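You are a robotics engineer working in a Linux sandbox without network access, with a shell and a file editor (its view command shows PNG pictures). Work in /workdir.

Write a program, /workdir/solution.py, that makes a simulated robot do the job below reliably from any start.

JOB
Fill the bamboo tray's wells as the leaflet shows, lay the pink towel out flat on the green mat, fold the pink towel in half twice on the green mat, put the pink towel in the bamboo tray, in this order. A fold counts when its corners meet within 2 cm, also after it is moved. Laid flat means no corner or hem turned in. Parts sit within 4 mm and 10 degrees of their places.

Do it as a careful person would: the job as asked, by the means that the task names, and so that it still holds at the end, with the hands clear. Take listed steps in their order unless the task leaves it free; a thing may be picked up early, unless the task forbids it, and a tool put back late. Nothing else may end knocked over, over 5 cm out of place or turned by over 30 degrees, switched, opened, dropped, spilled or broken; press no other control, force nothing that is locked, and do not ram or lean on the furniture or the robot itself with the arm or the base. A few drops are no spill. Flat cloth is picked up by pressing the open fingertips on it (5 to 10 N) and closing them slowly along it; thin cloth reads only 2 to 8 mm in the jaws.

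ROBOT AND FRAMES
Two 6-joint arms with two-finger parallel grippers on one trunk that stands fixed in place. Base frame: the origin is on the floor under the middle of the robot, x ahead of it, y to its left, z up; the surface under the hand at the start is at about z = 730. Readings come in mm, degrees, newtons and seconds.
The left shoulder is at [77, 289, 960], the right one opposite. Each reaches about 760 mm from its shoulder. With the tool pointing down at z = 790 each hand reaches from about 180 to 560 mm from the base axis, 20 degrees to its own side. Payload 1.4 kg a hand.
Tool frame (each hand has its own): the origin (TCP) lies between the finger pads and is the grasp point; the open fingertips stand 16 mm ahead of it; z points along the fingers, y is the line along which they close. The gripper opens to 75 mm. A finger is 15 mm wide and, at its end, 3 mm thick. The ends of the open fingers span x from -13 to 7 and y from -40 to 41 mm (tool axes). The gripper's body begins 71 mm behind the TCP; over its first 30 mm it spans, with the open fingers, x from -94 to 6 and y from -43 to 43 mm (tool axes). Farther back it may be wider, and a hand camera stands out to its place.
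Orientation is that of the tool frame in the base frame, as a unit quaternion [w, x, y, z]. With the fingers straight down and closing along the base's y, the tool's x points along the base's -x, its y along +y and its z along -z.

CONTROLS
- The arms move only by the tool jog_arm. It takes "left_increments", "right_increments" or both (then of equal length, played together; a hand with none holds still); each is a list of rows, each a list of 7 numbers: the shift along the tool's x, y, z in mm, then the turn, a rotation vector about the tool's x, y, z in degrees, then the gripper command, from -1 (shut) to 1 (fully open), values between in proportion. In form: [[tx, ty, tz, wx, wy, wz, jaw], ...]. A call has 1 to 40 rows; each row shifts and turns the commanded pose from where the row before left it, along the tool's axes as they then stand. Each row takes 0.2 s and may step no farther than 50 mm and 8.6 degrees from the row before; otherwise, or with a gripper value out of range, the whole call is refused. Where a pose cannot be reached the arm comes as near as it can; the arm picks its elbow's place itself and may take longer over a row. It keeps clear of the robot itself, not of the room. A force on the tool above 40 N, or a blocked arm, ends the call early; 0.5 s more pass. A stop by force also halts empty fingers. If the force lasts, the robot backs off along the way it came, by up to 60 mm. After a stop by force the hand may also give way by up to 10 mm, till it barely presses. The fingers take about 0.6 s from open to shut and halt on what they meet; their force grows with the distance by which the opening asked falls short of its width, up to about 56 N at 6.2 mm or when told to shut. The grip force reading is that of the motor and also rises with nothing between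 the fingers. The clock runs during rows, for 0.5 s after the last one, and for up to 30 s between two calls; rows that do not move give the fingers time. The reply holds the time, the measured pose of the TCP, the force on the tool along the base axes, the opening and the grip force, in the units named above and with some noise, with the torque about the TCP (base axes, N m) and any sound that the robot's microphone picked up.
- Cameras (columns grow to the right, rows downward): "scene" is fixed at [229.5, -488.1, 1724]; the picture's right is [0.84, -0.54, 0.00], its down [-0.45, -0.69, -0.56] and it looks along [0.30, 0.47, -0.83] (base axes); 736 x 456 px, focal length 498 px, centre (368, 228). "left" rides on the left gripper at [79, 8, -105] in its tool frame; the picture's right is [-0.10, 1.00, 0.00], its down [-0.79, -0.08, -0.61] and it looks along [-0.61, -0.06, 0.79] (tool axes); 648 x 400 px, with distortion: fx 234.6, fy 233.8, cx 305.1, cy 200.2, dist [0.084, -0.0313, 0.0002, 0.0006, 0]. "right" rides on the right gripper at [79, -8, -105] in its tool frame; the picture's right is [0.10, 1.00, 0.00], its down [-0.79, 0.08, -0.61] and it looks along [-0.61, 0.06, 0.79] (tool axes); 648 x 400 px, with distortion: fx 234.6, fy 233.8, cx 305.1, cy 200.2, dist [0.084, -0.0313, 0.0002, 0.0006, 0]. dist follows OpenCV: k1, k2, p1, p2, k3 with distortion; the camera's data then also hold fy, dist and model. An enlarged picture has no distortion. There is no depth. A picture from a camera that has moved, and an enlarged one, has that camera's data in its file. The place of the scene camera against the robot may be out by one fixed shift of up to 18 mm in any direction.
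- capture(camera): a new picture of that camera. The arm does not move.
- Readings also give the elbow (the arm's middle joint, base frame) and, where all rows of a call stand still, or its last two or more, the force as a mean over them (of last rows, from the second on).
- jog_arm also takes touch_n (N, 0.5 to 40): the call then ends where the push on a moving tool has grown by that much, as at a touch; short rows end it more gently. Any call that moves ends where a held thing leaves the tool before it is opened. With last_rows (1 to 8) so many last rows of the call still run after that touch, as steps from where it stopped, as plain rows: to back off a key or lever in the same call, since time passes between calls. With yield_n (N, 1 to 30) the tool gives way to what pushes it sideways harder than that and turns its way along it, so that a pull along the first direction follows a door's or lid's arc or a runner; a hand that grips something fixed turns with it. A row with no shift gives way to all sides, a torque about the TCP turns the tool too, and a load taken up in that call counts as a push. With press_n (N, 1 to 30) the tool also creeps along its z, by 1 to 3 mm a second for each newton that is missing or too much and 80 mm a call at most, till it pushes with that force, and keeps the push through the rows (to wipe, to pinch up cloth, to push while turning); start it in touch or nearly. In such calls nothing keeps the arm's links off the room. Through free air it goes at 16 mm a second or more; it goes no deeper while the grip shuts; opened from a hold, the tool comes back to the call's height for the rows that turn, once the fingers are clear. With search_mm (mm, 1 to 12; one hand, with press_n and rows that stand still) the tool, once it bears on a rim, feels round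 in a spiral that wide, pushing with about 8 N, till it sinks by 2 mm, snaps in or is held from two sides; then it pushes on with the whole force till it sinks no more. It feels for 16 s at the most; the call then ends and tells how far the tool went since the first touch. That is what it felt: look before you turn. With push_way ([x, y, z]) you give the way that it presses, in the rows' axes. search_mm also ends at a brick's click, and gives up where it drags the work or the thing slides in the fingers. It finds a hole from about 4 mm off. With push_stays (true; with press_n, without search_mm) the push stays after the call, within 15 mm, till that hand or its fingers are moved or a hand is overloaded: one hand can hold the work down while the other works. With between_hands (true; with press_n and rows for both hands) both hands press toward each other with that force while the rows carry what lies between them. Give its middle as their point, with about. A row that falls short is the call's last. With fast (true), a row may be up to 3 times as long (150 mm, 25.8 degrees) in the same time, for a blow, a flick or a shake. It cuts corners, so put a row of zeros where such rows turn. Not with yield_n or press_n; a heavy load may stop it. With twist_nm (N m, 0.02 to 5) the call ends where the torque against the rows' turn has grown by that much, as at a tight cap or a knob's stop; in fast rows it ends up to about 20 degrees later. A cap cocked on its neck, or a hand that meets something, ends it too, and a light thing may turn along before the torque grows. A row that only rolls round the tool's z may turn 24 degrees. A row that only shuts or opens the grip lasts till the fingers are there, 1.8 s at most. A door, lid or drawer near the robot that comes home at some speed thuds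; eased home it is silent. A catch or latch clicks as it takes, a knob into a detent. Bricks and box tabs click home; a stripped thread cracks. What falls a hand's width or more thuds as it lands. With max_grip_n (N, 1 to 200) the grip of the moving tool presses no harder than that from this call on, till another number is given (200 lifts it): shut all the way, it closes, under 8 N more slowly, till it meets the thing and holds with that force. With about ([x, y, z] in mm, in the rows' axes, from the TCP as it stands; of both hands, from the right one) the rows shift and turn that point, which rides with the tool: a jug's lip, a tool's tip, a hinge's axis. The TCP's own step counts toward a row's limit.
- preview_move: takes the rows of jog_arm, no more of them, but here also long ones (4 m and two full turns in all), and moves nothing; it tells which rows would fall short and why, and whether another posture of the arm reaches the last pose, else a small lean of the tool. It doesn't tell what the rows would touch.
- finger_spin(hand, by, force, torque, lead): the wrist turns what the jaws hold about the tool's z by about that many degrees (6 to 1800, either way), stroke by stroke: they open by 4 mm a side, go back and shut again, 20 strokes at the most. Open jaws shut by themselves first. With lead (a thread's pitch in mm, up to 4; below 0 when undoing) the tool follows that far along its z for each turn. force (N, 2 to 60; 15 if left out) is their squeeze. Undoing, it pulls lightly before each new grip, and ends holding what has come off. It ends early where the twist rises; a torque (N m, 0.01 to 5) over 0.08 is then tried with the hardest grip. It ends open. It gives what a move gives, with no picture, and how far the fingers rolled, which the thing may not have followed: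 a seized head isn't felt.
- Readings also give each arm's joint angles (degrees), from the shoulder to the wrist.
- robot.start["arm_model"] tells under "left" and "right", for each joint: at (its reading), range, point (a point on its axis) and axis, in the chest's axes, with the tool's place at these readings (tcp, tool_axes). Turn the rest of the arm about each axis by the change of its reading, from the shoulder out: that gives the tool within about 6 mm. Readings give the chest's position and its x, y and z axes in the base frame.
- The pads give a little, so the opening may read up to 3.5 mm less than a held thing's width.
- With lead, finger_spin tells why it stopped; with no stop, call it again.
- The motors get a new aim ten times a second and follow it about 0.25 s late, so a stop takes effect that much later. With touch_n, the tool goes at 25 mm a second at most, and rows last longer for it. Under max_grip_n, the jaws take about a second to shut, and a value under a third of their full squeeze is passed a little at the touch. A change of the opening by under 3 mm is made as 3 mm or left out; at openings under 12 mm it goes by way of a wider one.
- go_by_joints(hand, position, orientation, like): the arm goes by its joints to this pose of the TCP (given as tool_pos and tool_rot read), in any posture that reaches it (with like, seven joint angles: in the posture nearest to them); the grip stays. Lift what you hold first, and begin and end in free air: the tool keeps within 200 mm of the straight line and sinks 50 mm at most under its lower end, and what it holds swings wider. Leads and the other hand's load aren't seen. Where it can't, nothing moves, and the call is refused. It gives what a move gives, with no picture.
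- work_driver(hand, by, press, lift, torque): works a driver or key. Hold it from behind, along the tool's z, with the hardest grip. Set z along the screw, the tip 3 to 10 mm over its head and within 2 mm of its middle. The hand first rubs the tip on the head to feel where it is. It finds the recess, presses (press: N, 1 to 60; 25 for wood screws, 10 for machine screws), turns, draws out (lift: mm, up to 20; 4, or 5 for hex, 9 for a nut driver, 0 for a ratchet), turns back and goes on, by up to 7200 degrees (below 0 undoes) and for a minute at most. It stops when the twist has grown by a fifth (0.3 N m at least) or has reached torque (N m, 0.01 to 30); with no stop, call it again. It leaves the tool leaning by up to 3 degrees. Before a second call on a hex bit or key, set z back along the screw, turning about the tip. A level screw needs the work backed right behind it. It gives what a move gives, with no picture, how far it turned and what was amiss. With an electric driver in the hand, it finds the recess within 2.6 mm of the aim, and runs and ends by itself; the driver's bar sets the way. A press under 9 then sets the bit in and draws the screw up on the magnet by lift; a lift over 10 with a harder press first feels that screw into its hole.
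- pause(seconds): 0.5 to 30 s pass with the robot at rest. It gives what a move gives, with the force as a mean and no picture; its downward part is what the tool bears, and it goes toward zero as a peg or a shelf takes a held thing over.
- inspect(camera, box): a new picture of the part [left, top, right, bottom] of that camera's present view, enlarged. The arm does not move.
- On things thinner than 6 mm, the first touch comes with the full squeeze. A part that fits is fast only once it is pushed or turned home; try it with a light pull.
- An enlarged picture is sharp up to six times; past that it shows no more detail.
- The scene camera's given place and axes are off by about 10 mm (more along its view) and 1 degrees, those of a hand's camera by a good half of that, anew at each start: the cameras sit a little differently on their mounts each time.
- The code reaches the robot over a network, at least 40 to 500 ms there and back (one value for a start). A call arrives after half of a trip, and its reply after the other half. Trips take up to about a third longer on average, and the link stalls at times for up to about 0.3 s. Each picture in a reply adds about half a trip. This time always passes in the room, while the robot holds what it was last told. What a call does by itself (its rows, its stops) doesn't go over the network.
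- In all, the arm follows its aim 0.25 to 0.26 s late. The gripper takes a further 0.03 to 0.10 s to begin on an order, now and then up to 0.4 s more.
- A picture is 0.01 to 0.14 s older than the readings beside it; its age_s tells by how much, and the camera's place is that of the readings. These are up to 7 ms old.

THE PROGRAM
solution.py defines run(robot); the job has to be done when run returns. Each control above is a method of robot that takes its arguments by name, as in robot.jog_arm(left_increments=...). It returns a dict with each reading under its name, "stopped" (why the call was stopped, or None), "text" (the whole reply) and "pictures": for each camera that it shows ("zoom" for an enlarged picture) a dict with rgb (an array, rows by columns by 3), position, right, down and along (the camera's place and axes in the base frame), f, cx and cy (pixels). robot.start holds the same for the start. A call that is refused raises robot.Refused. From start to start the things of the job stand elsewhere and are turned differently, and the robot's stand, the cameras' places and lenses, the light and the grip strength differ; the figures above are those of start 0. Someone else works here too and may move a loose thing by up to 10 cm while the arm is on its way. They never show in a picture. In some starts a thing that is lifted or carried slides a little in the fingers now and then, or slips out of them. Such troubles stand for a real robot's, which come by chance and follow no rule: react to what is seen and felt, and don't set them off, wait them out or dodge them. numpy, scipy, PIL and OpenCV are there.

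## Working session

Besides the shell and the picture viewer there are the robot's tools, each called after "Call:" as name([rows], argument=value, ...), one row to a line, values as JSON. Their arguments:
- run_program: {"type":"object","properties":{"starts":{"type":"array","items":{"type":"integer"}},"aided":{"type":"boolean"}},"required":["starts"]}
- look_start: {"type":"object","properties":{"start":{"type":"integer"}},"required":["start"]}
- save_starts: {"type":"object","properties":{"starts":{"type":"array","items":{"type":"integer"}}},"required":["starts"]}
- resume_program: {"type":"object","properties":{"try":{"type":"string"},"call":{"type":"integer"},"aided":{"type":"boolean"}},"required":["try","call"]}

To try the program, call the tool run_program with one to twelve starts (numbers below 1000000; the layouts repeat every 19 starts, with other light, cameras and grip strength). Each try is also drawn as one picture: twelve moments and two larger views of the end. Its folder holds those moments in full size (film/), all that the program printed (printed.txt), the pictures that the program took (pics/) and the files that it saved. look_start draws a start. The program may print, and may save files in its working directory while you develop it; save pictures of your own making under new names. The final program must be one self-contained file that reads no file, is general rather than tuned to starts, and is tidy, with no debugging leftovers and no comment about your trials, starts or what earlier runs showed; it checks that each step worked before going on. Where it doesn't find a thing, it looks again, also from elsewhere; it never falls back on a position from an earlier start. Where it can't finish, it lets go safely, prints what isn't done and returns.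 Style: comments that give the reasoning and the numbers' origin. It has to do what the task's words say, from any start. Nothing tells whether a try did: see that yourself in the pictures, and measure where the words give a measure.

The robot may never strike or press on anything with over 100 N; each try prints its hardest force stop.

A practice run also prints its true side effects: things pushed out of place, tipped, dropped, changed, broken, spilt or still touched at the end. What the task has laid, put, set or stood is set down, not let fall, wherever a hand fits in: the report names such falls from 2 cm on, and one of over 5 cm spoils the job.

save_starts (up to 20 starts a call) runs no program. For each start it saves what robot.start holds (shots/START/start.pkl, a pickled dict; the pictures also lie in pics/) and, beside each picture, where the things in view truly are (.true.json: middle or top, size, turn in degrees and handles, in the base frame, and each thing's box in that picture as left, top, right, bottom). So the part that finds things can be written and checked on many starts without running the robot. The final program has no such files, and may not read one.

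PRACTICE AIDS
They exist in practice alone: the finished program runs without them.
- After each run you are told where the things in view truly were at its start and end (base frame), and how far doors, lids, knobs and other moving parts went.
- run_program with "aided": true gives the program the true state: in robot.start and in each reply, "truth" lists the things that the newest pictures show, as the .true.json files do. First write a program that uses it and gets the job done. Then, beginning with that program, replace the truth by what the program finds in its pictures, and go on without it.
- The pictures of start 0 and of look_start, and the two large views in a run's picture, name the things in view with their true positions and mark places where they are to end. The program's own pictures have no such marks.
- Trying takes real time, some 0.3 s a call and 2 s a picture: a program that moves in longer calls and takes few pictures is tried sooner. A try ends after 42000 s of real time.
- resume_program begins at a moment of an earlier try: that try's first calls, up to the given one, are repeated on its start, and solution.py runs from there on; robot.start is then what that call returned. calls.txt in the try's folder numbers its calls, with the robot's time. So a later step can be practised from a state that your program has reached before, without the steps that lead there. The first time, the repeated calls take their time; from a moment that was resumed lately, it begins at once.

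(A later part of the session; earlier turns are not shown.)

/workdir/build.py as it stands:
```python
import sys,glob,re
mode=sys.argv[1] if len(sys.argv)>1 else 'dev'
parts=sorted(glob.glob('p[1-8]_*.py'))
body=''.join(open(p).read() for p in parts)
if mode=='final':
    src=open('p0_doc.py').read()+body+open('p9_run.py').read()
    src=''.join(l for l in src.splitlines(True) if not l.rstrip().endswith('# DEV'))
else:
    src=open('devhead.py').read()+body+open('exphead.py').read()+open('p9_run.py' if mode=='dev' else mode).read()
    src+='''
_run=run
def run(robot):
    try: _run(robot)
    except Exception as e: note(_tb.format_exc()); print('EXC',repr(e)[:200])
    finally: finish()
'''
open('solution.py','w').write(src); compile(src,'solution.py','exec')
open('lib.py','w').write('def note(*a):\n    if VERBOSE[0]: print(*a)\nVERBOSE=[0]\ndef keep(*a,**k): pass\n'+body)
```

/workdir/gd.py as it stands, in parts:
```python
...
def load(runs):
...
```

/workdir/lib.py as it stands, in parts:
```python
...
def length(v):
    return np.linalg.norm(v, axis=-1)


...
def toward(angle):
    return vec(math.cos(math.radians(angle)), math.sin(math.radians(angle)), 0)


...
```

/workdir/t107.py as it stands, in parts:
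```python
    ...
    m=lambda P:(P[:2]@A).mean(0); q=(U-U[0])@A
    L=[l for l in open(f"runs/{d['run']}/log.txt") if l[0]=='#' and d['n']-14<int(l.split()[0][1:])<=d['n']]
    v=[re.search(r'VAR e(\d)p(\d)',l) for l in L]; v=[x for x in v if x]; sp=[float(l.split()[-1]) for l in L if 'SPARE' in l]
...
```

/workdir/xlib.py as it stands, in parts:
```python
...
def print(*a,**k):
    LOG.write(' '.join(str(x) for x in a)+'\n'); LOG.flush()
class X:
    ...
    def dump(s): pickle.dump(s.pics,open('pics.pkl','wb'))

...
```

```bash
cd /workdir && cmp solution.py final_113.txt && cat > ends113.py <<'E'
import numpy as np
C={201:[[492,-137,750],[486,-139,745],[479,-147,738],[477,-139,757]],
202:[[492,-255,740],[494,-254,748],[483,-261,760],[480,-258,738]],
203:[[426,-184,755],[426,-196,738],[436,-189,741],[429,-181,749]],
204:[[483,-75,742],[492,-73,752],[482,-76,756],[476,-78,738]],
205:[[480,-286,755],[483,-292,738],[490,-289,743],[488,-281,748]],
206:[[477,-135,740],[484,-133,749],[467,-135,758],[473,-150,738]],
207:[[534,-231,749],[527,-231,744],[528,-239,738],[524,-235,757]],
208:[[434,-85,738],[444,-85,745],[430,-85,755],[423,-87,738]],
209:[[548,-173,749],[550,-173,743],[535,-178,738],[537,-180,756]],
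210:[[438,-85,742],[449,-84,745],[437,-86,754],[432,-92,738]],
211:[[480,-279,743],[491,-281,753],[477,-281,757],[483,-280,738]],
212:[[539,-280,743],[547,-280,752],[530,-282,757],[532,-285,738]]}
U=np.array((-77.5,-37.5,2.5,42.5,80.7))
D={201:((400,-205,-90),[(537,-127,-90),(536,-168,-90),(537,-207,-88),(536,-248,-90),(537,-286,-90)]),
202:((411,-335,-88),[(545,-251,-88),(546,-291,-88),(548,-331,-87),(550,-372,-89),(550,-409,-88)]),
203:((350,-255,-90),[(485,-178,-90),(485,-217,-90),(485,-257,-94),(487,-297,-90),(485,-335,-90)]),
204:((400,-155,-90),[(536,-77,-93),(536,-118,-90),(536,-158,-90),(536,-198,-90),(536,-236,-90)]),
205:((400,-355,-90),[(537,-278,-90),(537,-317,-90),(537,-357,-90),(537,-397,-90),(536,-435,-90)]),
206:((400,-205,-90),[(537,-127,-91),(537,-167,-90),(537,-207,-90),(536,-248,-91),(536,-286,-90)]),
207:((450,-305,-90),[(587,-228,-90),(586,-267,-90),(585,-306,-90),(587,-347,-90),(586,-385,-90)]),
208:((350,-155,-90),[(487,-77,-90),(487,-117,-91),(487,-158,-90),(487,-197,-90),(486,-235,-90)]),
209:((450,-255,-90),[(587,-177,-89),(587,-217,-90),(587,-257,-90),(587,-298,-90),(586,-335,-90)]),
210:((350,-155,-90),[(487,-77,-90),(486,-118,-90),(485,-158,-90),(487,-198,-90),(485,-235,-90)]),
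211:((400,-355,-90),[(537,-277,-90),(535,-317,-90),(537,-358,-90),(537,-397,-90),(536,-435,-90)]),
212:((450,-355,-90),[(585,-277,-90),(587,-317,-90),(587,-357,-90),(587,-397,-90),(587,-435,-90)])}
for s,c in C.items():
    c=np.array(c,float); o=np.argsort(c[:,2],kind='stable'); 
    if s==208: o=[3,0,1,2]
    c=c[o]
    d=np.linalg.norm(c[:,None,:2]-c[None,:,:2],axis=-1); d3=np.linalg.norm(c[:,None]-c[None],axis=-1)
    t,p=D[s]; a=np.radians(t[2]); u=np.array([np.cos(a),np.sin(a)]); v=np.array([-u[1],u[0]]); p=np.array(p,float)
    print(s,'max xy %.1f'%d.max(),'| L1-L2 %.1f L3-L4 %.1f L1-L4 %.1f L2-L3 %.1f L1-L3 %.1f'%(d[0,1],d[2,3],d[0,3],d[1,2],d[0,2]),'| 3D max %.1f'%d3.max(),
     '| parts %.1f mm %d deg'%(np.linalg.norm(p[:,:2]-(t[:2]+U[:,None]*u+136*v),axis=1).max(),abs(p[:,2]-t[2]).max()))
E
python3 ends113.py
```

```text
201 max xy 16.4 | L1-L2 10.6 L3-L4 15.1 L1-L4 8.2 L2-L3 6.3 L1-L3 16.4 | 3D max 20.7 | parts 1.1 mm 2 deg
202 max xy 14.6 | L1-L2 12.4 L3-L4 13.0 L1-L4 4.2 L2-L3 2.2 L1-L3 14.6 | 3D max 22.7 | parts 2.0 mm 1 deg
203 max xy 15.3 | L1-L2 12.2 L3-L4 4.2 L1-L4 12.0 L2-L3 10.6 L1-L3 15.3 | 3D max 20.8 | parts 1.2 mm 4 deg
204 max xy 16.8 | L1-L2 7.6 L3-L4 10.4 L1-L4 6.3 L2-L3 9.2 L1-L3 16.8 | 3D max 21.8 | parts 0.5 mm 3 deg
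205 max xy 12.1 | L1-L2 7.6 L3-L4 9.4 L1-L4 6.7 L2-L3 8.2 L1-L3 12.1 | 3D max 18.3 | parts 1.1 mm 0 deg
206 max xy 20.2 | L1-L2 15.5 L3-L4 17.1 L1-L4 16.2 L2-L3 7.3 L1-L3 20.2 | 3D max 25.7 | parts 1.1 mm 1 deg
207 max xy 10.8 | L1-L2 8.1 L3-L4 10.8 L1-L4 5.7 L2-L3 7.0 L1-L3 10.0 | 3D max 19.8 | parts 1.8 mm 0 deg
208 max xy 21.1 | L1-L2 11.2 L3-L4 14.0 L1-L4 7.3 L2-L3 10.0 L1-L3 21.1 | 3D max 22.2 | parts 1.1 mm 1 deg
209 max xy 15.8 | L1-L2 15.8 L3-L4 13.0 L1-L4 2.8 L2-L3 2.0 L1-L3 13.9 | 3D max 19.7 | parts 1.1 mm 1 deg
210 max xy 18.8 | L1-L2 9.2 L3-L4 12.2 L1-L4 7.8 L2-L3 11.0 L1-L3 18.8 | 3D max 20.0 | parts 1.2 mm 0 deg
211 max xy 14.0 | L1-L2 3.2 L3-L4 14.0 L1-L4 6.1 L2-L3 11.2 L1-L3 8.1 | 3D max 19.9 | parts 1.1 mm 0 deg
212 max xy 17.1 | L1-L2 8.6 L3-L4 17.1 L1-L4 3.6 L2-L3 8.0 L1-L3 15.8 | 3D max 21.1 | parts 1.2 mm 0 deg
```

View /workdir/runs/113_start208/film.png

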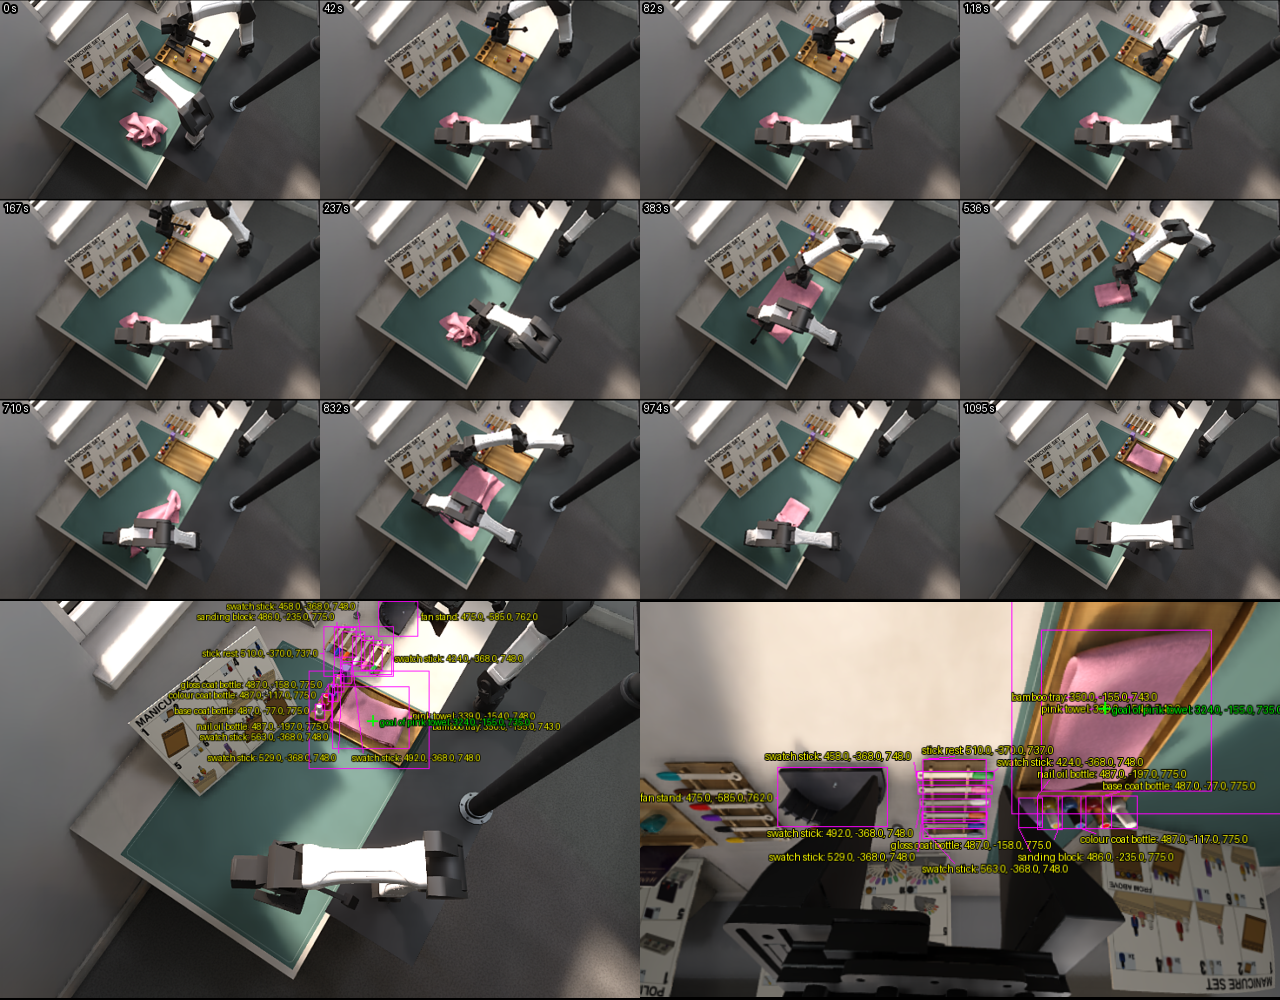

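```bash
cd /workdir; cat fl.py; cat qs.py; cat exp_full.py; cat exphead.py | head -150
```

```text
"""table of all flips with true layer identities -> flips.pkl"""
import pickle,glob,sys,numpy as np,re
from lib import *
def corners(k):
    for t in k['truth'] or []:
        if t['name']=='pink towel' and 'own_corners' in t: return np.array(t['own_corners'],float)
def matc(k):
    for t in k['truth']:
        if t['name']=='green mat' and 'top' in t: return np.array(t['top'],float)
def cal(k,mat): return to_base(mat,corners(k)-at_height(matc(k),0))
def rows(runs):
  out=[]
  for r in runs:
    for f in sorted(glob.glob(f'runs/{r}_*/kept.pkl')):
        K=pickle.load(open(f,'rb')); log=open(f.replace('kept.pkl','log.txt')).read().split('\n')
        for i,k in enumerate(K):
            if k['tag']!='unrolled': continue
            si=next(j for j in range(i,-1,-1) if K[j]['tag']=='shut'); s=K[si]
            b=next(x for x in K[si::-1] if x['tag']=='cloth'); e=next(x for x in K[i::-1] if x['tag']=='end')
            mat=k['state'][Calibration.MAT]; B,S,E,U=(cal(x,mat) for x in(b,s,e,k))
            o=np.argsort(B[:,1]); R,L=o[:2],o[2:]
            hem={0:1,1:0,2:3,3:2}
            L1,L2=sorted(L,key=lambda j:B[j,2]+U[j,2]+E[j,2]+B[hem[j],2]-0.3*U[hem[j],2]); L4,L3=hem[L1],hem[L2]
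            d=dict(run=f.split('/')[1],n=k['n'],B=B,S=S,E=E,U=U,idx=[L1,L2,L3,L4],t0=s['tip'],w0=s['width'],te=e['tip'],we=e['width'])
            d['back']=any(x['tag']=='end' for x in K[max(0,si-14):si] if x['n']>s['n']-45)
            nxt=next((j for j in range(i+1,len(K)) if K[j]['tag']=='unrolled'),len(K))
            fr=next((j for j in range(i,nxt) if K[j]['tag']=='free'),None)
            if fr is not None:
                sj=next(j for j in range(fr,-1,-1) if K[j]['tag']=='shut'); cj=next(j for j in range(sj,-1,-1) if K[j]['tag']=='cloth')
                d.update(T=cal(K[fr],mat),P=cal(K[cj],mat),PS=cal(K[sj],mat),tp=K[sj]['tip'],wp=K[sj]['width'],outP=K[cj]['outline'],toolp=K[sj]['tool'],np_=K[sj]['n'],ncl=K[cj]['n'])
                tj=next((j for j in range(fr,nxt) if K[j]['tag']=='cloth'),None)
                if tj: d.update(T2=cal(K[tj],mat),outT=K[tj]['outline'])
            uj=next((j for j in range(i,nxt) if K[j]['tag']=='cloth'),None)
            if uj: d.update(outU=K[uj]['outline'],U2=cal(K[uj],mat))
            d['outB']=b['outline']; out.append(d)
  return out
if __name__=='__main__':
    R=rows(sys.argv[1:]); pickle.dump(R,open('flips.pkl','wb')); print(len(R))
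"""qs.py run...: one line per fold attempt"""
import re,glob,sys
for f in sorted(sum((glob.glob(f'runs/{r}_*/log.txt') for r in sys.argv[1:]),[])):
    L=open(f).read().split('\n'); out=f.split('/')[1][2:].replace('start','')
    for l in L:
        t=l.split(' ',2)[-1]
        q=lambda:' '.join(f'{a},{b}' for a,b,c in re.findall(r'\((-?\d+), (-?\d+), (-?\d+)\)',t)[1:])+' m'+t.split('max ')[1]
        if t.startswith('VAR'): out+=' '+t[4:].replace('skew ','k')
        elif t.startswith('PAIR'): pass
        elif t.startswith('TOW '): out+=' T'
        elif t.startswith('SPREAD'): out+=' '+('O' if 'True' in t else 'I')+('' if '(27, 27)' in t or '(' not in t else t[t.index('('):].replace(' ',''))
        elif t.startswith('HEAD'): out+=' H'+t.split()[1]+':'
        elif t.startswith('SCRAMBLE'): out+=' |'+t.split()[1]
        elif t.startswith('SLIPPED'): out+='slip'
        elif t.startswith('RIM'): out+=' rim'
        elif t.startswith('FLAT'): out+='*'
        elif t.startswith('LEAN'): out+=' |F'
        elif t.startswith('F1'): out+=' '+','.join(t.split()[1:])
        elif t.startswith('W '): pass
        elif t.startswith('Q unrolled'): out+=' |U '+q()
        elif t.startswith('Q before'): out+=' |B '+q()
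        elif t.startswith('Q free'): out+=' |T '+q()
        elif t.startswith('GAP'): out+=' g'+t.split()[1]
        elif t.startswith('SGAP'): out+=' s'+t.split()[1]
        elif t.startswith('UNDO'): out+=' ||undo'+t.split()[2]
        elif t.startswith('BACK'): out+=' BACK'+t.split()[1]
        elif t.startswith('FETCH'): out+=' fetch'
        elif t.startswith('DONE'): out+=' [DONE]'
        elif t.startswith('SHAKE'): out+=' H'
        elif t.startswith('END drag'): out+=' d%.0f'%float(t.split()[2])
        elif t.startswith('OPEN'): out+=' O'
        elif t.startswith('ONE'): out+=' ONE'
        elif t.startswith('SHEET 0'): out+=' '+t.split()[3]
        elif t.startswith('TROUBLE'): out+=' !'
    print(out)
MOST_MOVES=19
_ca,_un,_st=corners_apart,unfold,see_towel
_N=[0,0]
def see_towel(*a):
    _N[0]+=1; return _st(*a)
def corners_apart(rig,packet,floor,least,layers=4,end=1):
    a=_ca(rig,packet,floor,least,layers,end)
    if floor>MAT_Z+1 and a<MOST_APART:
        note('DONE',_N[0],a,dev_true_gap()); print('DONE at move',_N[0],'gate',round(a,1),'true',round(dev_true_gap(),1)); _N[1]=1
        if _N[0]<MOST_MOVES-8: return 30
    return a
def unfold(rig,cloth,packet,work):
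    if _N[0]>MOST_MOVES-6: raise SystemError('enough')
    return _un(rig,cloth,packet,work)


# ---------------------------------------------------------------------------------------------
# The job
# ---------------------------------------------------------------------------------------------

def run(robot):
    rig = Rig(robot)
    rig = make_rig(robot)  # DEV
    left_to_do = "the wells are not all filled, and the towel is not folded and in the tray"
    try:
        pictures = survey(rig)
        heap = Cloth(pictures, rig.calibration.mat, MAT_Z + LAYER)
        fill_wells(rig)
        left_to_do = "the towel is not folded and in the tray"
        rig.standing = [(0, WELL_V, 100, 20)]
        apart = fold_towel(rig, heap.outline[::15] if heap.area
                           else circle(at_height(heap.mat, MAT_Z), 200, 12)[:, 0])
        print("The job is done." if apart <= 20 else
              f"Not done: the towel is in the tray, but its corners are {apart:.0f} mm apart.")
    except (Trouble, robot.Refused) as trouble:
        note(_tb.format_exc())  # DEV
        print(f"Not done: {left_to_do} ({trouble}).")
    try:
        release(rig)
        rig.travel({hand: rest_pose(hand) for hand in HANDS}, {hand: FULL_OPENING for hand in HANDS})
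    except (Trouble, robot.Refused) as trouble:
        print(f"The hands could not be brought to rest ({trouble}).")
def corners(): return truth('pink towel','own_corners')
def tw(tag):
    if not _D['truth']: return
    C=corners(); note('TOWEL',tag,C.round().astype(int).tolist(),truth('pink towel','lies_open'),'top',truth('pink towel','top_z'),'sides',[int(length(C[i]-C[(i+1)%4])) for i in range(4)],[int(length(C[i]-C[i+2])) for i in range(2)])
def shot(rig,tag,P=None,rad=330):
    scene(rig,tag,corners().mean(0) if P is None else P,rad); tw(tag)
def ccal(rig): return to_base(rig.calibration.mat,corners()-at_height(truth('green mat','top'),0))
def own(rig,hand,tag): keep(tag,rig.snap(hand,(145,50,465,250)))
def park(rig,h): rig.travel({h:mirrored(h,(330,300,1230),0,45,0)})
NAMES=['base coat bottle','colour coat bottle','gloss coat bottle','nail oil bottle','sanding block']
USE_TRUTH=[False]
def dev_in_tray(rig,name):
    """true place of a thing, carried over to the calibration's frame by way of the tray"""
    T=truth('bamboo tray'); tp=vec(T[0],T[1],float(truth('bamboo tray','yaw')))
    for t in _D['truth']:
        if t['name']=='bamboo tray' and 'centre' in t: tp[2]=t['yaw']
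    return to_base(rig.calibration.tray,from_base(tp,truth(name)))
def dev_spots(rig,spots,first=0):
    if not _D['truth'] or any(truth(n) is None for n in NAMES): return spots
    tr=[dev_in_tray(rig,n)-37*Z for n in NAMES[first:first+len(spots)]]
    note('SPOTERR',[((f-t)[:2].round().astype(int).tolist(),round(float(s),2)) for (f,s),t in zip(spots,tr)])
    return [(at_height(t,ground_at(rig.calibration.tray,t)),1) for t in tr] if USE_TRUTH[0] else spots
def dev_held(rig,held,tag,number=None,look=False):
    f=held.foot(); s=''; t=''
    if number is not None: s=(f-well_of(rig.calibration,number))@turn(Z*rig.calibration.tray[2])
    if look and _D['truth']:
        n=NAMES[PARTS.index(held.part)]
        t=('true centre-model',(dev_in_tray(rig,n)-37*Z-f)@rig.pose(held.hand)[1],'tilt',truth(n,'tilt'))
    note('HELD',tag,'w',rig.width[held.hand],held.foot_in_tool if tag=='gripped' else s,'F',rig.reply.get(held.hand+'_ft_force'),*t)
def variant(**d):
    L=open('/workdir/queue.txt').read().strip().split('\n'); open('/workdir/queue.txt','w').write('\n'.join(L[1:]))
    v=eval('dict('+L[0]+')'); note('VAR',v); d.update(v); return type('V',(),d)
def old(rig): rig.calibration.empty_wells=set(range(5)); rig.standing=[(0,0,*TRAY_HALF)]
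def quad(tag,ref=0,order=(0,3,2,1),way=Y):
    """corners from bottom to top: (along way, across, height)"""
    C=corners(); s=np.cross(way,Z); P=C[:,:2]; mx=max(length(P[i]-P[j]) for i in range(4) for j in range(4))
    note('Q',tag,*[(int(round((C[k]-C[ref])@way)),int(round((C[k]-C[ref])@s)),int(C[k][2]-730)) for k in order],'max',int(round(mx)),'ref',C[ref][:2].round())
def dev_quad(tag,way):
    if not _D['truth']: return
    C=corners(); o=np.argsort(C[:,2]); s=np.cross(way,Z); P=C[:,:2]; mx=max(length(P[i]-P[j]) for i in range(4) for j in range(4))
    note('Q',tag,*[(int(round((C[k]-C[o[0]])@way)),int(round((C[k]-C[o[0]])@s)),int(C[k][2]-730)) for k in o],'max',int(round(mx)))
def dev_pinch(rig,hand,tag,p):
    s=''
    if tag=="shut": keep(tag,rig.snap(hand),tip=tip_of(rig,hand),width=rig.width[hand])
    if _D['truth'] and tag!='above':
        C=ccal(rig); t=tip_of(rig,hand); A=rig.pose(hand)[1]; h=unit(at_height(-A[:,0],0))
        for k in np.argsort(length(C-t))[:2]:
            if length(C[k]-t)<170: s+=f' c{k}'+str(vec((C[k]-t)@h,(C[k]-t)@np.cross(Z,h),C[k][2]-730).round())
    if tag!='above': note('PINCH',hand,tag,tip_of(rig,hand)-p,'w',rig.width[hand],s)
def dev_hang(rig):
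    for hand in HANDS:
        keep('hang',rig.snap(hand),tip=tip_of(rig,hand),width=rig.width[hand])
    if not _D['truth']: return True
    for hand in HANDS:
        C=ccal(rig); t=tip_of(rig,hand)
        note('HANG',hand,*[f'c{k}'+str((C[k]-t).round())+f' {length(C[k]-t):.0f}' for k in np.argsort(length(C-t))[:2]])
    return True
def dev_sheet(rig,done,cloth,sh):
    note('SHEET',done,'area',int(cloth.area/1000),'L',sh.lengths.round(),'W',sh.widths.round(),'gaps',sh.gaps.ravel().round(),'wav',round(float(sh.waviness),1),'mid',sh.middle[:2].round(),'dir',round(bearing(sh.along)))
    if not _D['truth']: return
    tw('seen'); C=corners()
    if done==1:
        for k in np.argsort(C[:,2])[:4]:
            j=min((j for j in range(4) if j!=k),key=lambda j:length(C[j]-C[k]))
            if (C[j][2],j)>(C[k][2],k): note('F1',round(float((C[j]-C[k])@sh.along)),round(float((C[j]-C[k])@sh.across)))
    if done>=2: dev_quad('seen',sh.along)
def dev_look(rig,tag,along,hand='left'):
    if _D['truth']: keep(tag,rig.snap(hand),tip=tip_of(rig,hand),width=rig.width[hand]); dev_quad(tag,along)
def dev_end(rig,strip,guess,seen,swing):
    if not _D['truth']: return
    C=ccal(rig); A=np.stack([strip.along,strip.across]).T; _KEPT[-1].update(tag='end',tip=tip_of(rig,'left'),width=rig.width['left'])
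    note('END','drag',(strip.corners[1,0]-seen)@strip.along,'w',rig.width['left'],'seen-guess',(seen-guess)@A,'swing',swing,'true-seen',[((C[k]-seen)@A).round() for k in np.argsort(C[:,2])[:2]])
def qpinch(rig,hand,point,axes,opening,force):
    rig.travel({hand: tip_pose(point + 60 * Z, axes)}, {hand: opening})
    above = tip_pose(point + (18 + 10 * abs(axes[2, 0]) + opening / 2 * abs(axes[2, 1])) * Z, axes)
    rig.move({hand: [above]}, 120, {hand: opening}); rig.settle({hand: above}, within=1.5, tries=2)
    for _ in range(4):
        before = tip_of(rig, hand)[2]
        press_down(rig, hand, force, [opening] * 8)
        if tip_of(rig, hand)[2] > before - 1.5 or tip_of(rig, hand)[2] < MAT_Z + 2: break
    openings = np.linspace(opening, 0, 9)[1:]
    while len(openings) and not press_down(rig, hand, force, openings):
        openings = openings[1:][openings[1:] < rig.width[hand] - 2]
def dev_regrip(rig,hand,force):
    g=lambda:(rig.width[hand],rig.reply[hand+'_gripper_force'])
    if rig.width[hand]<1 or g()[1]>30: return
    a=g(); rig.grip({hand:0},max_grip_n=45); b=g(); c=None
    if b[1]<30:
        rig.grip({hand:0},max_grip_n=200); press_down(rig,hand,force,[14,0,0]); c=g()
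    note('REGRIP',a,b,c)
def dev_fold(rig,tag):
    if not _D['truth']: return True
    C=ccal(rig); s=''
    for h in HANDS:
        t=tip_of(rig,h); ks=[k for k in range(4) if (C[k][1]>C[:,1].mean())==(h=='left')]
        if tag=='hang': _D[h]=sorted(ks,key=lambda k:length(C[k]-t))
        a,b=_D[h]; s+=f' | {h[0]} w{rig.width[h]} '+(f'held{(C[a]-t).round()} ' if tag in('hang','down') else '')+(f'top-bot {(C[a]-C[b])[:2].round()} z{C[a][2]-730:.0f},{C[b][2]-730:.0f}' if tag in('down','free') else f'low{(C[b]-730*Z).round()}')
    note('FOLD',tag,s)
    if hasattr(rig,'scene0') and tag in _D.get('show',()): scene(rig,tag,at_height(C.mean(0),780),300)
    return True
def dev_below(rig,below):
    if _D['truth']: note('BELOW',*[None if below[h] is None else (below[h]-ccal(rig)[_D[h][1]]).round() for h in HANDS])
def dev_span(rig,tag):
    note('SPAN',tag,length(tip_of(rig,'left')-tip_of(rig,'right')),*[(rig.width[h],rig.reply[h+'_gripper_force'],rig.reply[h+'_ft_force'][1]) for h in HANDS]); tw(tag); return True
def dev_f1(rig,tag):
    note('LEAN',*[round(float(np.degrees(np.arcsin(-rig.pose(h)[1][0,2])))) for h in HANDS])

def dev_true_gap():
    if not _D['truth']: return None
    P=corners()[:,:2]; return max(length(a-b) for a in P for b in P)
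def last_cloth(run,call,rig):
    K=_pk.load(open(f'/workdir/runs/{run}/kept.pkl','rb')); d=[k for k in K if k['tag']=='cloth' and k['n']<=call][-1]
    c=Cloth.__new__(Cloth); c.outline=d['outline']; c.area=d['area']; c.z=d['outline'][0,2]; c.mat=rig.calibration.mat.copy(); return c
def layers(): 
    if 'order' not in _D: _D['order']=np.argsort(corners()[:,2])
    return _D['order']
def lq(tag,way):
    C=corners(); o=layers(); s=np.cross(way,Z); P=C[:,:2]; mx=max(length(P[i]-P[j]) for i in range(4) for j in range(4))
    note('Q',tag,*[(int(round((C[k]-C[o[0]])@way)),int(round((C[k]-C[o[0]])@s)),int(C[k][2]-730)) for k in o],'max',int(round(mx)))

import random as _rnd
_R=_rnd.SystemRandom(); FORCE=[1]
```

```bash
cd /workdir && cat devhead.py; ls runs | grep -E "^1(09|10|11)_" | tr '\n' ' '; ls runs/111_start183; cat lg last; ls t*.py | tail -12
```

```text
import pickle as _pk, time as _time, os as _os, traceback as _tb, copy as _copy
import numpy as _np
_np.set_printoptions(suppress=True, linewidth=200, precision=1)
_LOG=open('log.txt','w'); _KEPT=[]; _STATES={}; _D={'n':0,'t':0,'truth':None,'rig':None,'t0':_time.time()}
def note(*a):
    _LOG.write(f"#{_D['n']} {_D['t']:.0f}s "+' '.join(str(round(x,1)) if isinstance(x,float) else str(x) for x in a)+'\n'); _LOG.flush()
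def keep(tag,picture,**extra):
    d={k:v for k,v in picture.__dict__.items() if k!='rgb'}
    d.update(extra); d.update(tag=tag,n=_D['n'],truth=_D['truth'],rgb=picture.rgb.round().astype('uint8'))
    import cv2
    d['rgb']=cv2.imencode('.png',d['rgb'])[1]
    if _D['rig'] is not None: d['state']=_D['rig'].calibration.state.copy()
    _KEPT.append(d)
def truth(name,key='centre'):
    for t in _D['truth'] or []:
        if t['name']==name and key in t: return _np.array(t[key])
class Proxy:
    def __init__(s,robot): s._r=robot; s.start=robot.start; s.Refused=robot.Refused; _D['truth']=robot.start.get('truth')
    def __getattr__(s,name):
        f=getattr(s._r,name)
        def call(**k):
            if _D['rig'] is not None:
                _STATES[_D['n']]=_copy.deepcopy({a:b for a,b in _D['rig'].__dict__.items() if a not in('robot','reply','calibration')}|{'cal':_D['rig'].calibration.__dict__})
            _D['n']+=1; r=f(**k); _D['t']=r.get('t',_D['t'])
            if r.get('truth'):
                old={(t['name'],'centre' in t):t for t in _D['truth'] or []}; old.update({(t['name'],'centre' in t):t for t in r['truth']}); _D['truth']=list(old.values())
            if name not in('capture','inspect'):
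                extra=[l[:170] for l in r['text'].split('\n') if not l.startswith(('left_','right_','chest','t:','right joints','left joints'))]
                hs=[h for h in('left','right') if h+'_increments' in k]
                note('  jog',len(k.get(hs[0]+'_increments')) if hs else name,{a:b for a,b in k.items() if 'incr' not in a} or '',*[f"{h[0]} {r[h+'_tool_pos']} F{r[h+'_ft_force']} w{r[h+'_width']} g{r[h+'_gripper_force']}" for h in hs],extra or '')
            return r
        return call
def scene(rig,tag='scene',P=None,rad=300):
    if P is None: d=rig.robot.capture(camera='scene')['pictures']['scene']; rig.scene0={k:v for k,v in d.items() if k!='rgb'}
    else:
        c=rig.scene0; dd=_np.array(P,float)-c['position']; z=dd@c['along']; u=c['cx']+c['f']*(dd@c['right'])/z; v=c['cy']+c['f']*(dd@c['down'])/z; r=c['f']*rad/z
        u=min(max(u,20),716); v=min(max(v,20),436)
        d=rig.robot.inspect(camera='scene',box=[int(x) for x in(max(0,u-r),max(0,v-r*.62),min(736,u+r),min(456,v+r*.62))])['pictures']['zoom']
    keep(tag,Picture(d))
def make_rig(robot,resume=None):
    robot=Proxy(robot)
    if resume is None:
        rig=Rig(robot); rig.scene0={k:v for k,v in robot.start['pictures']['scene'].items() if k!='rgb'}
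    else:
        st=_pk.load(open(f'/workdir/runs/{resume[0]}/states.pkl','rb'))[resume[1]]
        rig=Rig.__new__(Rig); rig.calibration=Calibration.__new__(Calibration); rig.calibration.__dict__.update(st.pop('cal')); rig.__dict__.update(st); rig.robot=robot; _D['n']=resume[1]
        rig._read(robot.start); rig.aim=dict(rig.joints)
    _D['rig']=rig; return rig
def finish():
    if _D['rig'] is not None: _STATES[_D['n']]=_copy.deepcopy({a:b for a,b in _D['rig'].__dict__.items() if a not in('robot','reply','calibration')}|{'cal':_D['rig'].calibration.__dict__})
    note('real time',_time.time()-_D['t0']); _pk.dump(_KEPT,open('kept.pkl','wb')); _pk.dump(_STATES,open('states.pkl','wb'))
109_start143 109_start145 109_start147 109_start148 109_start150 109_start152 109_start153 109_start156 109_start157 109_start158 109_start159 109_start160 110_start161 110_start162 110_start163 110_start164 110_start165 110_start166 110_start167 110_start168 110_start169 110_start170 110_start175 110_start179 111_start171 111_start172 111_start173 111_start174 111_start176 111_start177 111_start178 111_start180 111_start181 111_start183 111_start185 111_start188 calls.txt
film
film.png
kept.pkl
log.txt
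pics
printed.txt
solution.py
states.pkl
#!/bin/bash
# lg run [pattern] : log without noise
f=$(ls -d /workdir/runs/*$1 | tail -1); grep -v -e ' observe ' -e ' fits ' $f/log.txt | grep -E "${2:-.}" | cut -c1-${3:-200}
#!/bin/bash
# last n regex [width]: logs of the last n runs
for f in $(ls -d /workdir/runs/* | tail -$1); do echo "== $(basename $f)"; grep -v -e ' observe ' -e ' fits ' $f/log.txt | grep -E "$2" | cut -c1-${3:-200}; done
t9.py
t90.py
t91.py
t92.py
t93.py
t94.py
t95.py
t96.py
t97.py
t98.py
t99.py
t_stats.py
```

```bash
cd /workdir && python3 build.py dev >/dev/null; cp final_113.txt solution.py; python3 fl.py 109 110 111 && cat > t100.py <<'E'
import pickle,numpy as np
from lib import *
R=pickle.load(open('flips.pkl','rb'))
def off(C,idx,along):
    s=np.cross(along,Z)   # across, to the right of along; open side is -across
    return np.array([[(C[k]-C[idx[3]])@along,-(C[k]-C[idx[3]])@s] for k in idx[:3]])
def axis(out,C):
    r=cv2.minAreaRect(np.float32(out[:,:2])); a=r[2] if r[1][0]>r[1][1] else r[2]+90
    v=toward(a); return v*np.sign((C.mean(0)-out.mean(0))@v),max(r[1])
mx=lambda C:length(C[:,None,:2]-C[None,:,:2]).max()
f=lambda o:' '.join('%3.0f,%3.0f'%tuple(x) for x in o)
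rows=[]
for d in R:
    if 'U2' not in d: continue
    a,Ln=axis(d['outU'],d['U2']); o=off(d['U2'],d['idx'],a); s=f"{d['run'][1:].replace('_start',' ')} {d['n']:4d} U {f(o)} m{mx(d['U2']):3.0f} len{Ln:4.0f}"
    e=dict(run=d['run'],U=o,len=Ln)
    if 'T2' in d:
        a,_=axis(d['outP'],d['P']); p=off(d['P'],d['idx'],a)
        a,_=axis(d['outT'],d['T2']); t=off(d['T2'],d['idx'],a); s+=f" |P {f(p)} |T {f(t)} m{mx(d['T2']):3.0f}"; e.update(P=p,T=t)
    rows.append(e)
    if d['run'][:3]!='109': print(s)
pickle.dump(rows,open('/tmp/rows.pkl','wb'))
E
python3 t100.py
```

```text
90
10 161  294 U  10,-10  14, -4   9,  0 m 15 len 211 |P  15,-15  19, -8  13, -2 |T   9, -2  19, -2  12,  3 m 19
10 161  721 U  12,  7  11, 11  17,  7 m 18 len 219
10 161  831 U 105, 31 104, 37 104, 44 m113 len 212
10 162  273 U   3, -7   6, -2   8,  2 m 10 len 215 |P   5, -9   9, -4  10, -0 |T -15, -4  -2, -2   5,  2 m 21
10 162  510 U  -6, -9  -6, -1  12, -1 m 20 len 218 |P   4,-11   4, -3  19, -0 |T   3,-15  -2, -2  15, -1 m 18
10 162  707 U  -5, -3  -6,  1  13, -0 m 19 len 218
10 162  882 U   7, -5   9,  1  16,  0 m 16 len 216
10 163  276 U   7,  2  11,  6  10,  0 m 13 len 217 |P  10, -1  14,  4  12, -0 |T  -3,  3   8,  4  10,  3 m 13
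10 163  483 U  13, -3  15,  3  16,  2 m 16 len 218 |P  15, -7  17,  0  17, -1 |T  13,-10  19, -2  19,  0 m 19
10 163  680 U   4,  7   3, 11  19,  8 m 21 len 223
10 164  322 U  22, -7  14,  0  32, -7 m 33 len 222
10 164  636 U  -2,  1   5, 10   5, 13 m 14 len 213 |P   5, -2  12,  8  12, 11 |T  -1, -2   9,  7   7, 13 m 17
10 165  319 U   3, -4   4,  2   7,  3 m  8 len 216 |P   6, -8   7, -1  10,  1 |T   2, -8   5, -3  10,  3 m 14
10 165  493 U   5, -2   9,  4   6,  3 m  9 len 212 |P  10, -6  13, -1   9, -1 |T   9, -6  17, -6  12, -0 m 18
10 165  680 U  10, -7  12,  3  10,  3 m 12 len 214 |P  16,-10  19, -0  16,  2 |T   4,-14  14, -4  14,  5 m 21
10 166  304 U   5,  0  10,  3   7,  2 m 10 len 214 |P  10, -3  14,  0   9,  0 |T  -9,  0   1,  4   4,  2 m 13
10 167  513 U  12, -1  13,  7  13,  8 m 15 len 213 |P  19, -6  20,  3  17,  5 |T   0, -3  12,  6  12,  9 m 16
10 168  275 U  -0,  1   6,  6   4,  5 m  8 len 212 |P   5, -2   9,  4   7,  3 |T  -9,  3   2,  6   5,  6 m 14
10 168  877 U  12,  1  12,  2  20,  3 m 20 len 219
10 169  273 U  10, -1  13,  4  12,  0 m 14 len 213 |P  16, -3  19,  0  17, -1 |T  -1, -2  10,  0  10,  3 m 13
10 169  887 U   6,  4   7,  4  16,  0 m 16 len 219
10 170  293 U   1,  2   8,  6  14,  1 m 14 len 222
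10 170  413 U   7, -9   9, -1  14,  0 m 14 len 219 |P   9,-11  12, -4  16, -0 |T   4, -8  13, -7  15, -2 m 15
10 175  305 U  44,-13  40, -7  47,-15 m 49 len 225
10 175  414 U  11,  7   9, 17  19,  2 m 20 len 216
10 175  780 U   5, -6   4,  4  10,  6 m 13 len 215 |P  12,-10  10,  0  15,  4 |T   8,-10   8,  0  13,  4 m 15
10 179  282 U  16,  1  16, 10  21,  8 m 23 len 219
10 179  401 U  12, 13  13, 20  22, 17 m 28 len 221
10 179  538 U  65,  6  63, 13  69, 13 m 70 len 219
10 179  795 U   9,  4  10,  2  15,  4 m 15 len 219
10 179  909 U   6, -5  12,  2   7,  4 m 12 len 212 |P   8, -9  14, -1   8,  3 |T  -4, -4   8, -2   4,  3 m 12
11 171  352 U   6,-10   7, -3   9, -2 m 12 len 217 |P  11,-11  12, -4  13, -3 |T -16, -3  -8,  1   5,  2 m 22
11 171  730 U   7,  0  11,  8  15, -0 m 15 len 223
11 172  338 U   7,  2   9,  8  15, -0 m 15 len 216 |P  11, -1  12,  5  19, -2 |T  -2,  2   8,  8  14,  0 m 16
11 172  683 U 110,  9 109, 13 116,  6 m116 len 215
11 173  314 U  -1, -3   3,  2  12, -1 m 13 len 221 |P   4, -5   8, -0  15, -3 |T  -5,  4   7,  2   7,  2 m 12
11 174  304 U   5,-13  11, -8  13, -6 m 14 len 214 |P   6,-16  12,-10  14, -6 |T   0,-14   9,-10  14, -3 m 18
11 174  617 U  -1,  1  -2, 10   9,  8 m 13 len 216
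11 176  309 U   3,  1   5,  5  11, -1 m 11 len 216 |P   4, -3   7,  2  12, -4 |T  -1, -6  10, -4   7, -2 m 10
11 176  471 U   8, -2   9,  1  11,  4 m 12 len 219 |P  11, -6  11, -2  13,  2 |T   4,  1   8,  4  11,  3 m 12
11 177  294 U   5, -3   4, 13  15,  7 m 16 len 220 |P   8, -5   8, 10  18,  6 |T   1, -8   3, 10  14,  4 m 18
11 180  278 U  24, -2  28,  5  28,  1 m 28 len 221
11 180  391 U  11, -7  13,  2  10,  1 m 13 len 211 |P  14, -8  16,  1  13,  0 |T  -0, -2  11,  0   7,  3 m 11
11 183  302 U  -4,  2  -1,  7  18, -0 m 22 len 219
11 183  439 U   4, -6   2,  2   9,  3 m 10 len 218 |P  13, -9  12, -1  17,  2 |T   8,-10  16,  0  16,  6 m 17
11 185  289 U 185,-17 190,-13 151,-26 m191 len 238
11 185  463 U   6, -1  10,  5   9,  6 m 11 len 218 |P  10, -4  14,  1  12,  3 |T -33, -9  10, -2   4,  6 m 43
11 188  299 U  97,  1  94,  8  22,  5 m 97 len 209
11 188  442 U   5, -1   5,  6  10,  7 m 12 len 216 |P  14, -5  13,  2  18,  2 |T   7, -0  14,  4  19,  3 m 19
```

```bash
cd /workdir && cat > t101.py <<'E'
import pickle,numpy as np
rows=pickle.load(open('/tmp/rows.pkl','rb')); rng=np.random.default_rng(0)
new=[r for r in rows if r['run'][:3]!='109']
U=np.array([r['U'] for r in new if abs(r['U']).max()<40]); print(len(U),'U mean',U.mean(0).round(1).tolist(),'sd',U.std(0).round(1).tolist())
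UP=np.array([r['P']-r['U'] for r in new if 'T' in r]); PT=np.array([r['T']-r['P'] for r in new if 'T' in r])
print('UP',UP.mean(0).round(1).tolist(),UP.std(0).round(1).tolist()); print('PT',len(PT),PT.mean(0).round(1).tolist(),PT.std(0).round(1).tolist())
P=np.array([r['P'] for r in new if 'T' in r])
for k in range(3): print('corr P vs dPT along L',k+1,np.corrcoef(P[:,k,0],PT[:,k,0])[0,1].round(2),' across',np.corrcoef(P[:,k,1],PT[:,k,1])[0,1].round(2))
def full(O): return np.concatenate([O,np.zeros((len(O),1,2))],1)
def true(O): F=full(O); return np.linalg.norm(F[:,:,None]-F[:,None],axis=-1).max((1,2))
def seen(O):
    F=full(O); vis=np.ones((len(O),4),bool)
    for k in range(3):
        for j in range(4):
            if j!=k: vis[:,k]&=~((F[:,k]<F[:,j]+3).all(1)&((j>k)|(F[:,k].sum(1)<F[:,j].sum(1))))
    D=np.linalg.norm(F[:,:,None]-F[:,None],axis=-1)*vis[:,:,None]*vis[:,None]
    return D.max((1,2))+rng.normal(0,.9,len(O))
N=200000
u0=U[rng.integers(len(U),size=N)]+rng.normal(0,1,(N,3,2)); i=rng.integers(len(UP),size=N); d=UP[i]+PT[i]+rng.normal(0,1,(N,3,2))
for thr in (19,18,17):
  print('thr',thr)
  for dc in (0,2,4):
    s=''
    for da in (0,2,4,6,8):
        u=u0.copy(); u[:,:2]+=(da,dc); t=u+d
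        m=(seen(u)<thr)&(seen(u)>7.5); ok=m&(seen(t)<thr)&(seen(t)>7.5)
        s+=' | da %d mat %2.0f acc %2.0f fail %4.1f'%(da,100*m.mean(),100*ok.mean(),100*(true(t)[ok]>20).mean())
    print('dc',dc,s)
E
python3 t101.py
```

```text
43 U mean [[6.5, -1.6], [8.2, 4.6], [13.2, 2.8]] sd [[6.1, 5.3], [6.0, 5.2], [5.8, 4.4]]
UP [[4.5, -3.2], [4.6, -3.0], [3.6, -1.9]] [[2.3, 0.9], [2.4, 0.8], [2.0, 1.2]]
PT 27 [[-11.0, 2.2], [-4.0, 0.3], [-3.1, 2.1]] [[9.1, 4.3], [5.2, 3.1], [3.0, 1.8]]
corr P vs dPT along L 1 -0.17  across -0.14
corr P vs dPT along L 2 -0.06  across -0.21
corr P vs dPT along L 3 0.01  across -0.36
thr 19
dc 0  | da 0 mat 71 acc 52 fail 29.3 | da 2 mat 73 acc 52 fail 23.6 | da 4 mat 71 acc 48 fail 20.0 | da 6 mat 61 acc 40 fail 18.0 | da 8 mat 48 acc 30 fail 16.6
dc 2  | da 0 mat 69 acc 50 fail 25.0 | da 2 mat 69 acc 48 fail 20.5 | da 4 mat 64 acc 43 fail 17.9 | da 6 mat 55 acc 35 fail 16.5 | da 8 mat 44 acc 27 fail 15.1
dc 4  | da 0 mat 70 acc 50 fail 21.2 | da 2 mat 66 acc 46 fail 18.4 | da 4 mat 60 acc 39 fail 16.5 | da 6 mat 51 acc 33 fail 15.5 | da 8 mat 41 acc 25 fail 14.2
thr 18
dc 0  | da 0 mat 68 acc 47 fail 29.1 | da 2 mat 70 acc 47 fail 23.2 | da 4 mat 66 acc 42 fail 19.8 | da 6 mat 54 acc 33 fail 17.7 | da 8 mat 41 acc 24 fail 16.0
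dc 2  | da 0 mat 67 acc 46 fail 24.7 | da 2 mat 65 acc 43 fail 20.1 | da 4 mat 57 acc 36 fail 17.7 | da 6 mat 46 acc 29 fail 16.4 | da 8 mat 36 acc 22 fail 14.6
dc 4  | da 0 mat 67 acc 44 fail 20.4 | da 2 mat 61 acc 39 fail 17.7 | da 4 mat 52 acc 32 fail 16.4 | da 6 mat 43 acc 26 fail 15.3 | da 8 mat 33 acc 20 fail 13.5
thr 17
dc 0  | da 0 mat 65 acc 42 fail 29.0 | da 2 mat 66 acc 41 fail 23.3 | da 4 mat 58 acc 35 fail 19.8 | da 6 mat 46 acc 27 fail 17.7 | da 8 mat 33 acc 19 fail 16.2
dc 2  | da 0 mat 64 acc 40 fail 24.5 | da 2 mat 60 acc 37 fail 20.2 | da 4 mat 49 acc 29 fail 18.2 | da 6 mat 38 acc 22 fail 16.8 | da 8 mat 29 acc 17 fail 14.8
dc 4  | da 0 mat 62 acc 38 fail 19.9 | da 2 mat 53 acc 32 fail 17.4 | da 4 mat 43 acc 25 fail 16.5 | da 6 mat 35 acc 20 fail 15.5 | da 8 mat 26 acc 15 fail 13.7
```

```bash
cd /workdir && cmp solution.py final_113.txt; cat > t102.py <<'E'
import pickle,numpy as np,re
from lib import *
R=pickle.load(open('flips.pkl','rb'))
def axis(out,C):
    r=cv2.minAreaRect(np.float32(out[:,:2])); a=r[2] if r[1][0]>r[1][1] else r[2]+90
    v=toward(a); return v*np.sign((C.mean(0)-out.mean(0))@v)
out=[]
for d in R:
    if 'T2' not in d or d['run'][:3]=='109': continue
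    idx=d['idx']; a=axis(d['outP'],d['P']); s=-np.cross(a,Z); b=axis(d['outT'],d['T2']); t=-np.cross(b,Z)
    P=d['P'][idx]; T=d['T2'][idx]; S=d['PS'][idx]
    log=open(f"runs/{d['run']}/log.txt").read().split('\n'); W=None; var=''
    for l in log:
        m=re.match(r'#(\d+) \S+ W (\S+)',l)
        if m and int(m[1])>d['np_'] and W is None: W=float(m[2])
        m=re.match(r'#(\d+) \S+ VAR (.*)',l)
        if m and d['n']<int(m[1])<d['np_']+6: var=m[2]
    # distance of each corner from the crease, before and after
    cP=(d['outP']@a); cT=(d['outT']@b); cp=np.percentile(cP,3); ct=np.percentile(cT,3)
    lenP=P@a-cp; lenT=T@b-ct
    out.append((((T[0]-T[2])@b-(P[0]-P[2])@a),d['run'][1:].replace('_start',' '),d['wp'],W,(P-d['tp'])@a,(P[0]-d['tp'])@s,(S-d['tp'])@a,S[:,2]-730,lenT-lenP,T[:,2]-735,var))
for o in sorted(out,key=lambda o:o[0]):
    print('%4.0f %s w%4.1f W%s'%o[:4],'before',o[4].round().astype(int),'%3.0f'%o[5],'shut',o[6].round().astype(int),'z',o[7].round().astype(int),'dlen',o[8].round().astype(int),'zT',o[9].round().astype(int),o[10])
E
python3 t102.py
```

```text
 -35 11 185 w10.9 W9.8 before [46 49 47 36]  52 shut [17 21 12 15] z [11 18 22 57] dlen [-37   2  -2   6] zT [ 3  4  5 19] lean-3
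 -20 11 171 w14.2 W10.6 before [47 48 49 36]  55 shut [ 7 12 23 14] z [ 8 14 23 63] dlen [-23 -15  -3   4] zT [ 3  6 11 18] lean-3
 -16 10 162 w13.5 W11.2 before [43 46 47 37]  55 shut [ 5  7 23 13] z [ 6 13 25 63] dlen [-18  -8  -2   3] zT [ 3  3 10 19] 
 -13 10 166 w12.5 W11.0 before [45 49 44 35]  61 shut [ 8 11 18 16] z [ 6 10 30 56] dlen [-16 -10  -2   3] zT [ 3  6 12 19] 
 -13 10 167 w12.7 W11.2 before [53 54 52 34]  48 shut [ 9 22 13 12] z [16 12 35 64] dlen [-5  5  8 13] zT [ 3  6 12 21] 
 -12 10 163 w15.6 W11.2 before [45 48 46 35]  59 shut [ 7 11 23  8] z [11 14 24 61] dlen [-9 -1  2  4] zT [ 3  8 15 23] 
 -11 10 165 w14.2 W12.0 before [47 49 46 30]  49 shut [ 5  9 24  9] z [10 14 26 57] dlen [-3  4  8  9] zT [ 3  5 13 21] 
 -11 10 168 w13.4 W12.0 before [44 49 47 40]  55 shut [ 8 14 23 13] z [10 11 23 68] dlen [-11  -5   0   3] zT [ 3  5 15 21] 
 -10 10 169 w14.2 W10.8 before [46 50 48 31]  56 shut [18 21 22 10] z [ 3  7 27 57] dlen [-7  1  3 10] zT [ 3  5 12 24] 
  -9 10 179 w12.9 W11.6 before [45 50 44 36]  44 shut [26 25 23 14] z [ 3 11 26 63] dlen [ 7 13 16 19] zT [ 3  6 14 20] 
  -9 11 180 w12.8 W11.5 before [51 53 50 37]  53 shut [14 17 18 16] z [ 3  7 27 56] dlen [-5  4  3  9] zT [ 3  6 13 21] lean-18
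  -8 11 188 w13.6 W10.9 before [44 43 48 30]  53 shut [18 22 16 10] z [ 4  9 20 62] dlen [-6  2  3  1] zT [ 3 10 16 23] lean-18
  -8 11 172 w13.6 W10.4 before [45 47 53 34]  54 shut [ 9 12 19 12] z [10 16 23 57] dlen [-8  1  0  5] zT [ 3  5 14 21] lean-18
  -6 11 174 w14.0 W10.6 before [43 50 51 37]  45 shut [ 9 12 27 15] z [11 16 23 58] dlen [-3  0  2  3] zT [ 3  6 15 20] lean-3
  -5 11 176 w12.9 W11.8 before [51 51 53 40]  54 shut [ 8 16 15 13] z [ 5 16 28 70] dlen [-2  2  3  5] zT [ 3 10 15 23] lean-18
  -4 10 161 w14.0 W11.7 before [52 56 50 37]  48 shut [24 16 22 13] z [ 3 12 24 56] dlen [-2  4  2  4] zT [ 3  8 16 22] 
  -4 10 170 w13.2 W11.2 before [47 49 53 38]  45 shut [25 24 22 15] z [ 3  9 20 52] dlen [-4  3  0  1] zT [ 3  8 14 21] 
  -4 10 165 w13.2 W11.4 before [47 48 51 41]  52 shut [17 16 21 20] z [ 3  4 20 52] dlen [-3 -1  2  1] zT [ 3  8 15 22] 
  -4 11 183 w14.1 W11.2 before [48 47 52 35]  53 shut [22 23 22 17] z [ 3 10 24 55] dlen [-2  6  2  3] zT [ 3  9 16 21] lean-3
  -4 11 177 w13.0 W10.5 before [40 41 50 33]  47 shut [ 7 20 22  9] z [10 19 27 62] dlen [-2  0  2  6] zT [ 3  5 12 20] lean-3
  -3 10 165 w14.2 W12.4 before [46 50 46 37]  53 shut [16 13 24 14] z [ 3 12 25 64] dlen [0 4 3 0] zT [ 3  8 19 23] 
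  -3 10 163 w14.1 W11.0 before [45 47 48 30]  55 shut [17 11 19  7] z [ 3 12 23 57] dlen [-4 -1 -1 -2] zT [ 3  9 17 22] 
  -1 10 164 w14.8 W10.6 before [42 49 49 38]  51 shut [18 12 24 19] z [ 3 11 20 58] dlen [0 4 2 6] zT [ 3  5 15 21] 
  -1 10 175 w14.1 W11.9 before [47 46 51 36]  46 shut [12 15 15 11] z [ 9 10 26 63] dlen [-3 -2 -2  0] zT [ 3  7 12 24] 
  -0 11 173 w14.2 W11.5 before [43 46 54 39]  63 shut [ 5  8 14 15] z [11 15 26 67] dlen [-3  5 -2  6] zT [ 3 13 20 23] lean-18
   0 11 176 w13.7 W11.1 before [43 45 50 38]  55 shut [ 9 12 21 13] z [ 9 15 25 62] dlen [-3  5 -3  2] zT [ 3  5 16 22] lean-18
   4 10 162 w12.5 W10.6 before [38 38 53 34]  52 shut [16 15 24 16] z [ 8 14 15 55] dlen [ 2 -4 -2  2] zT [ 3  7  7 18] 
```

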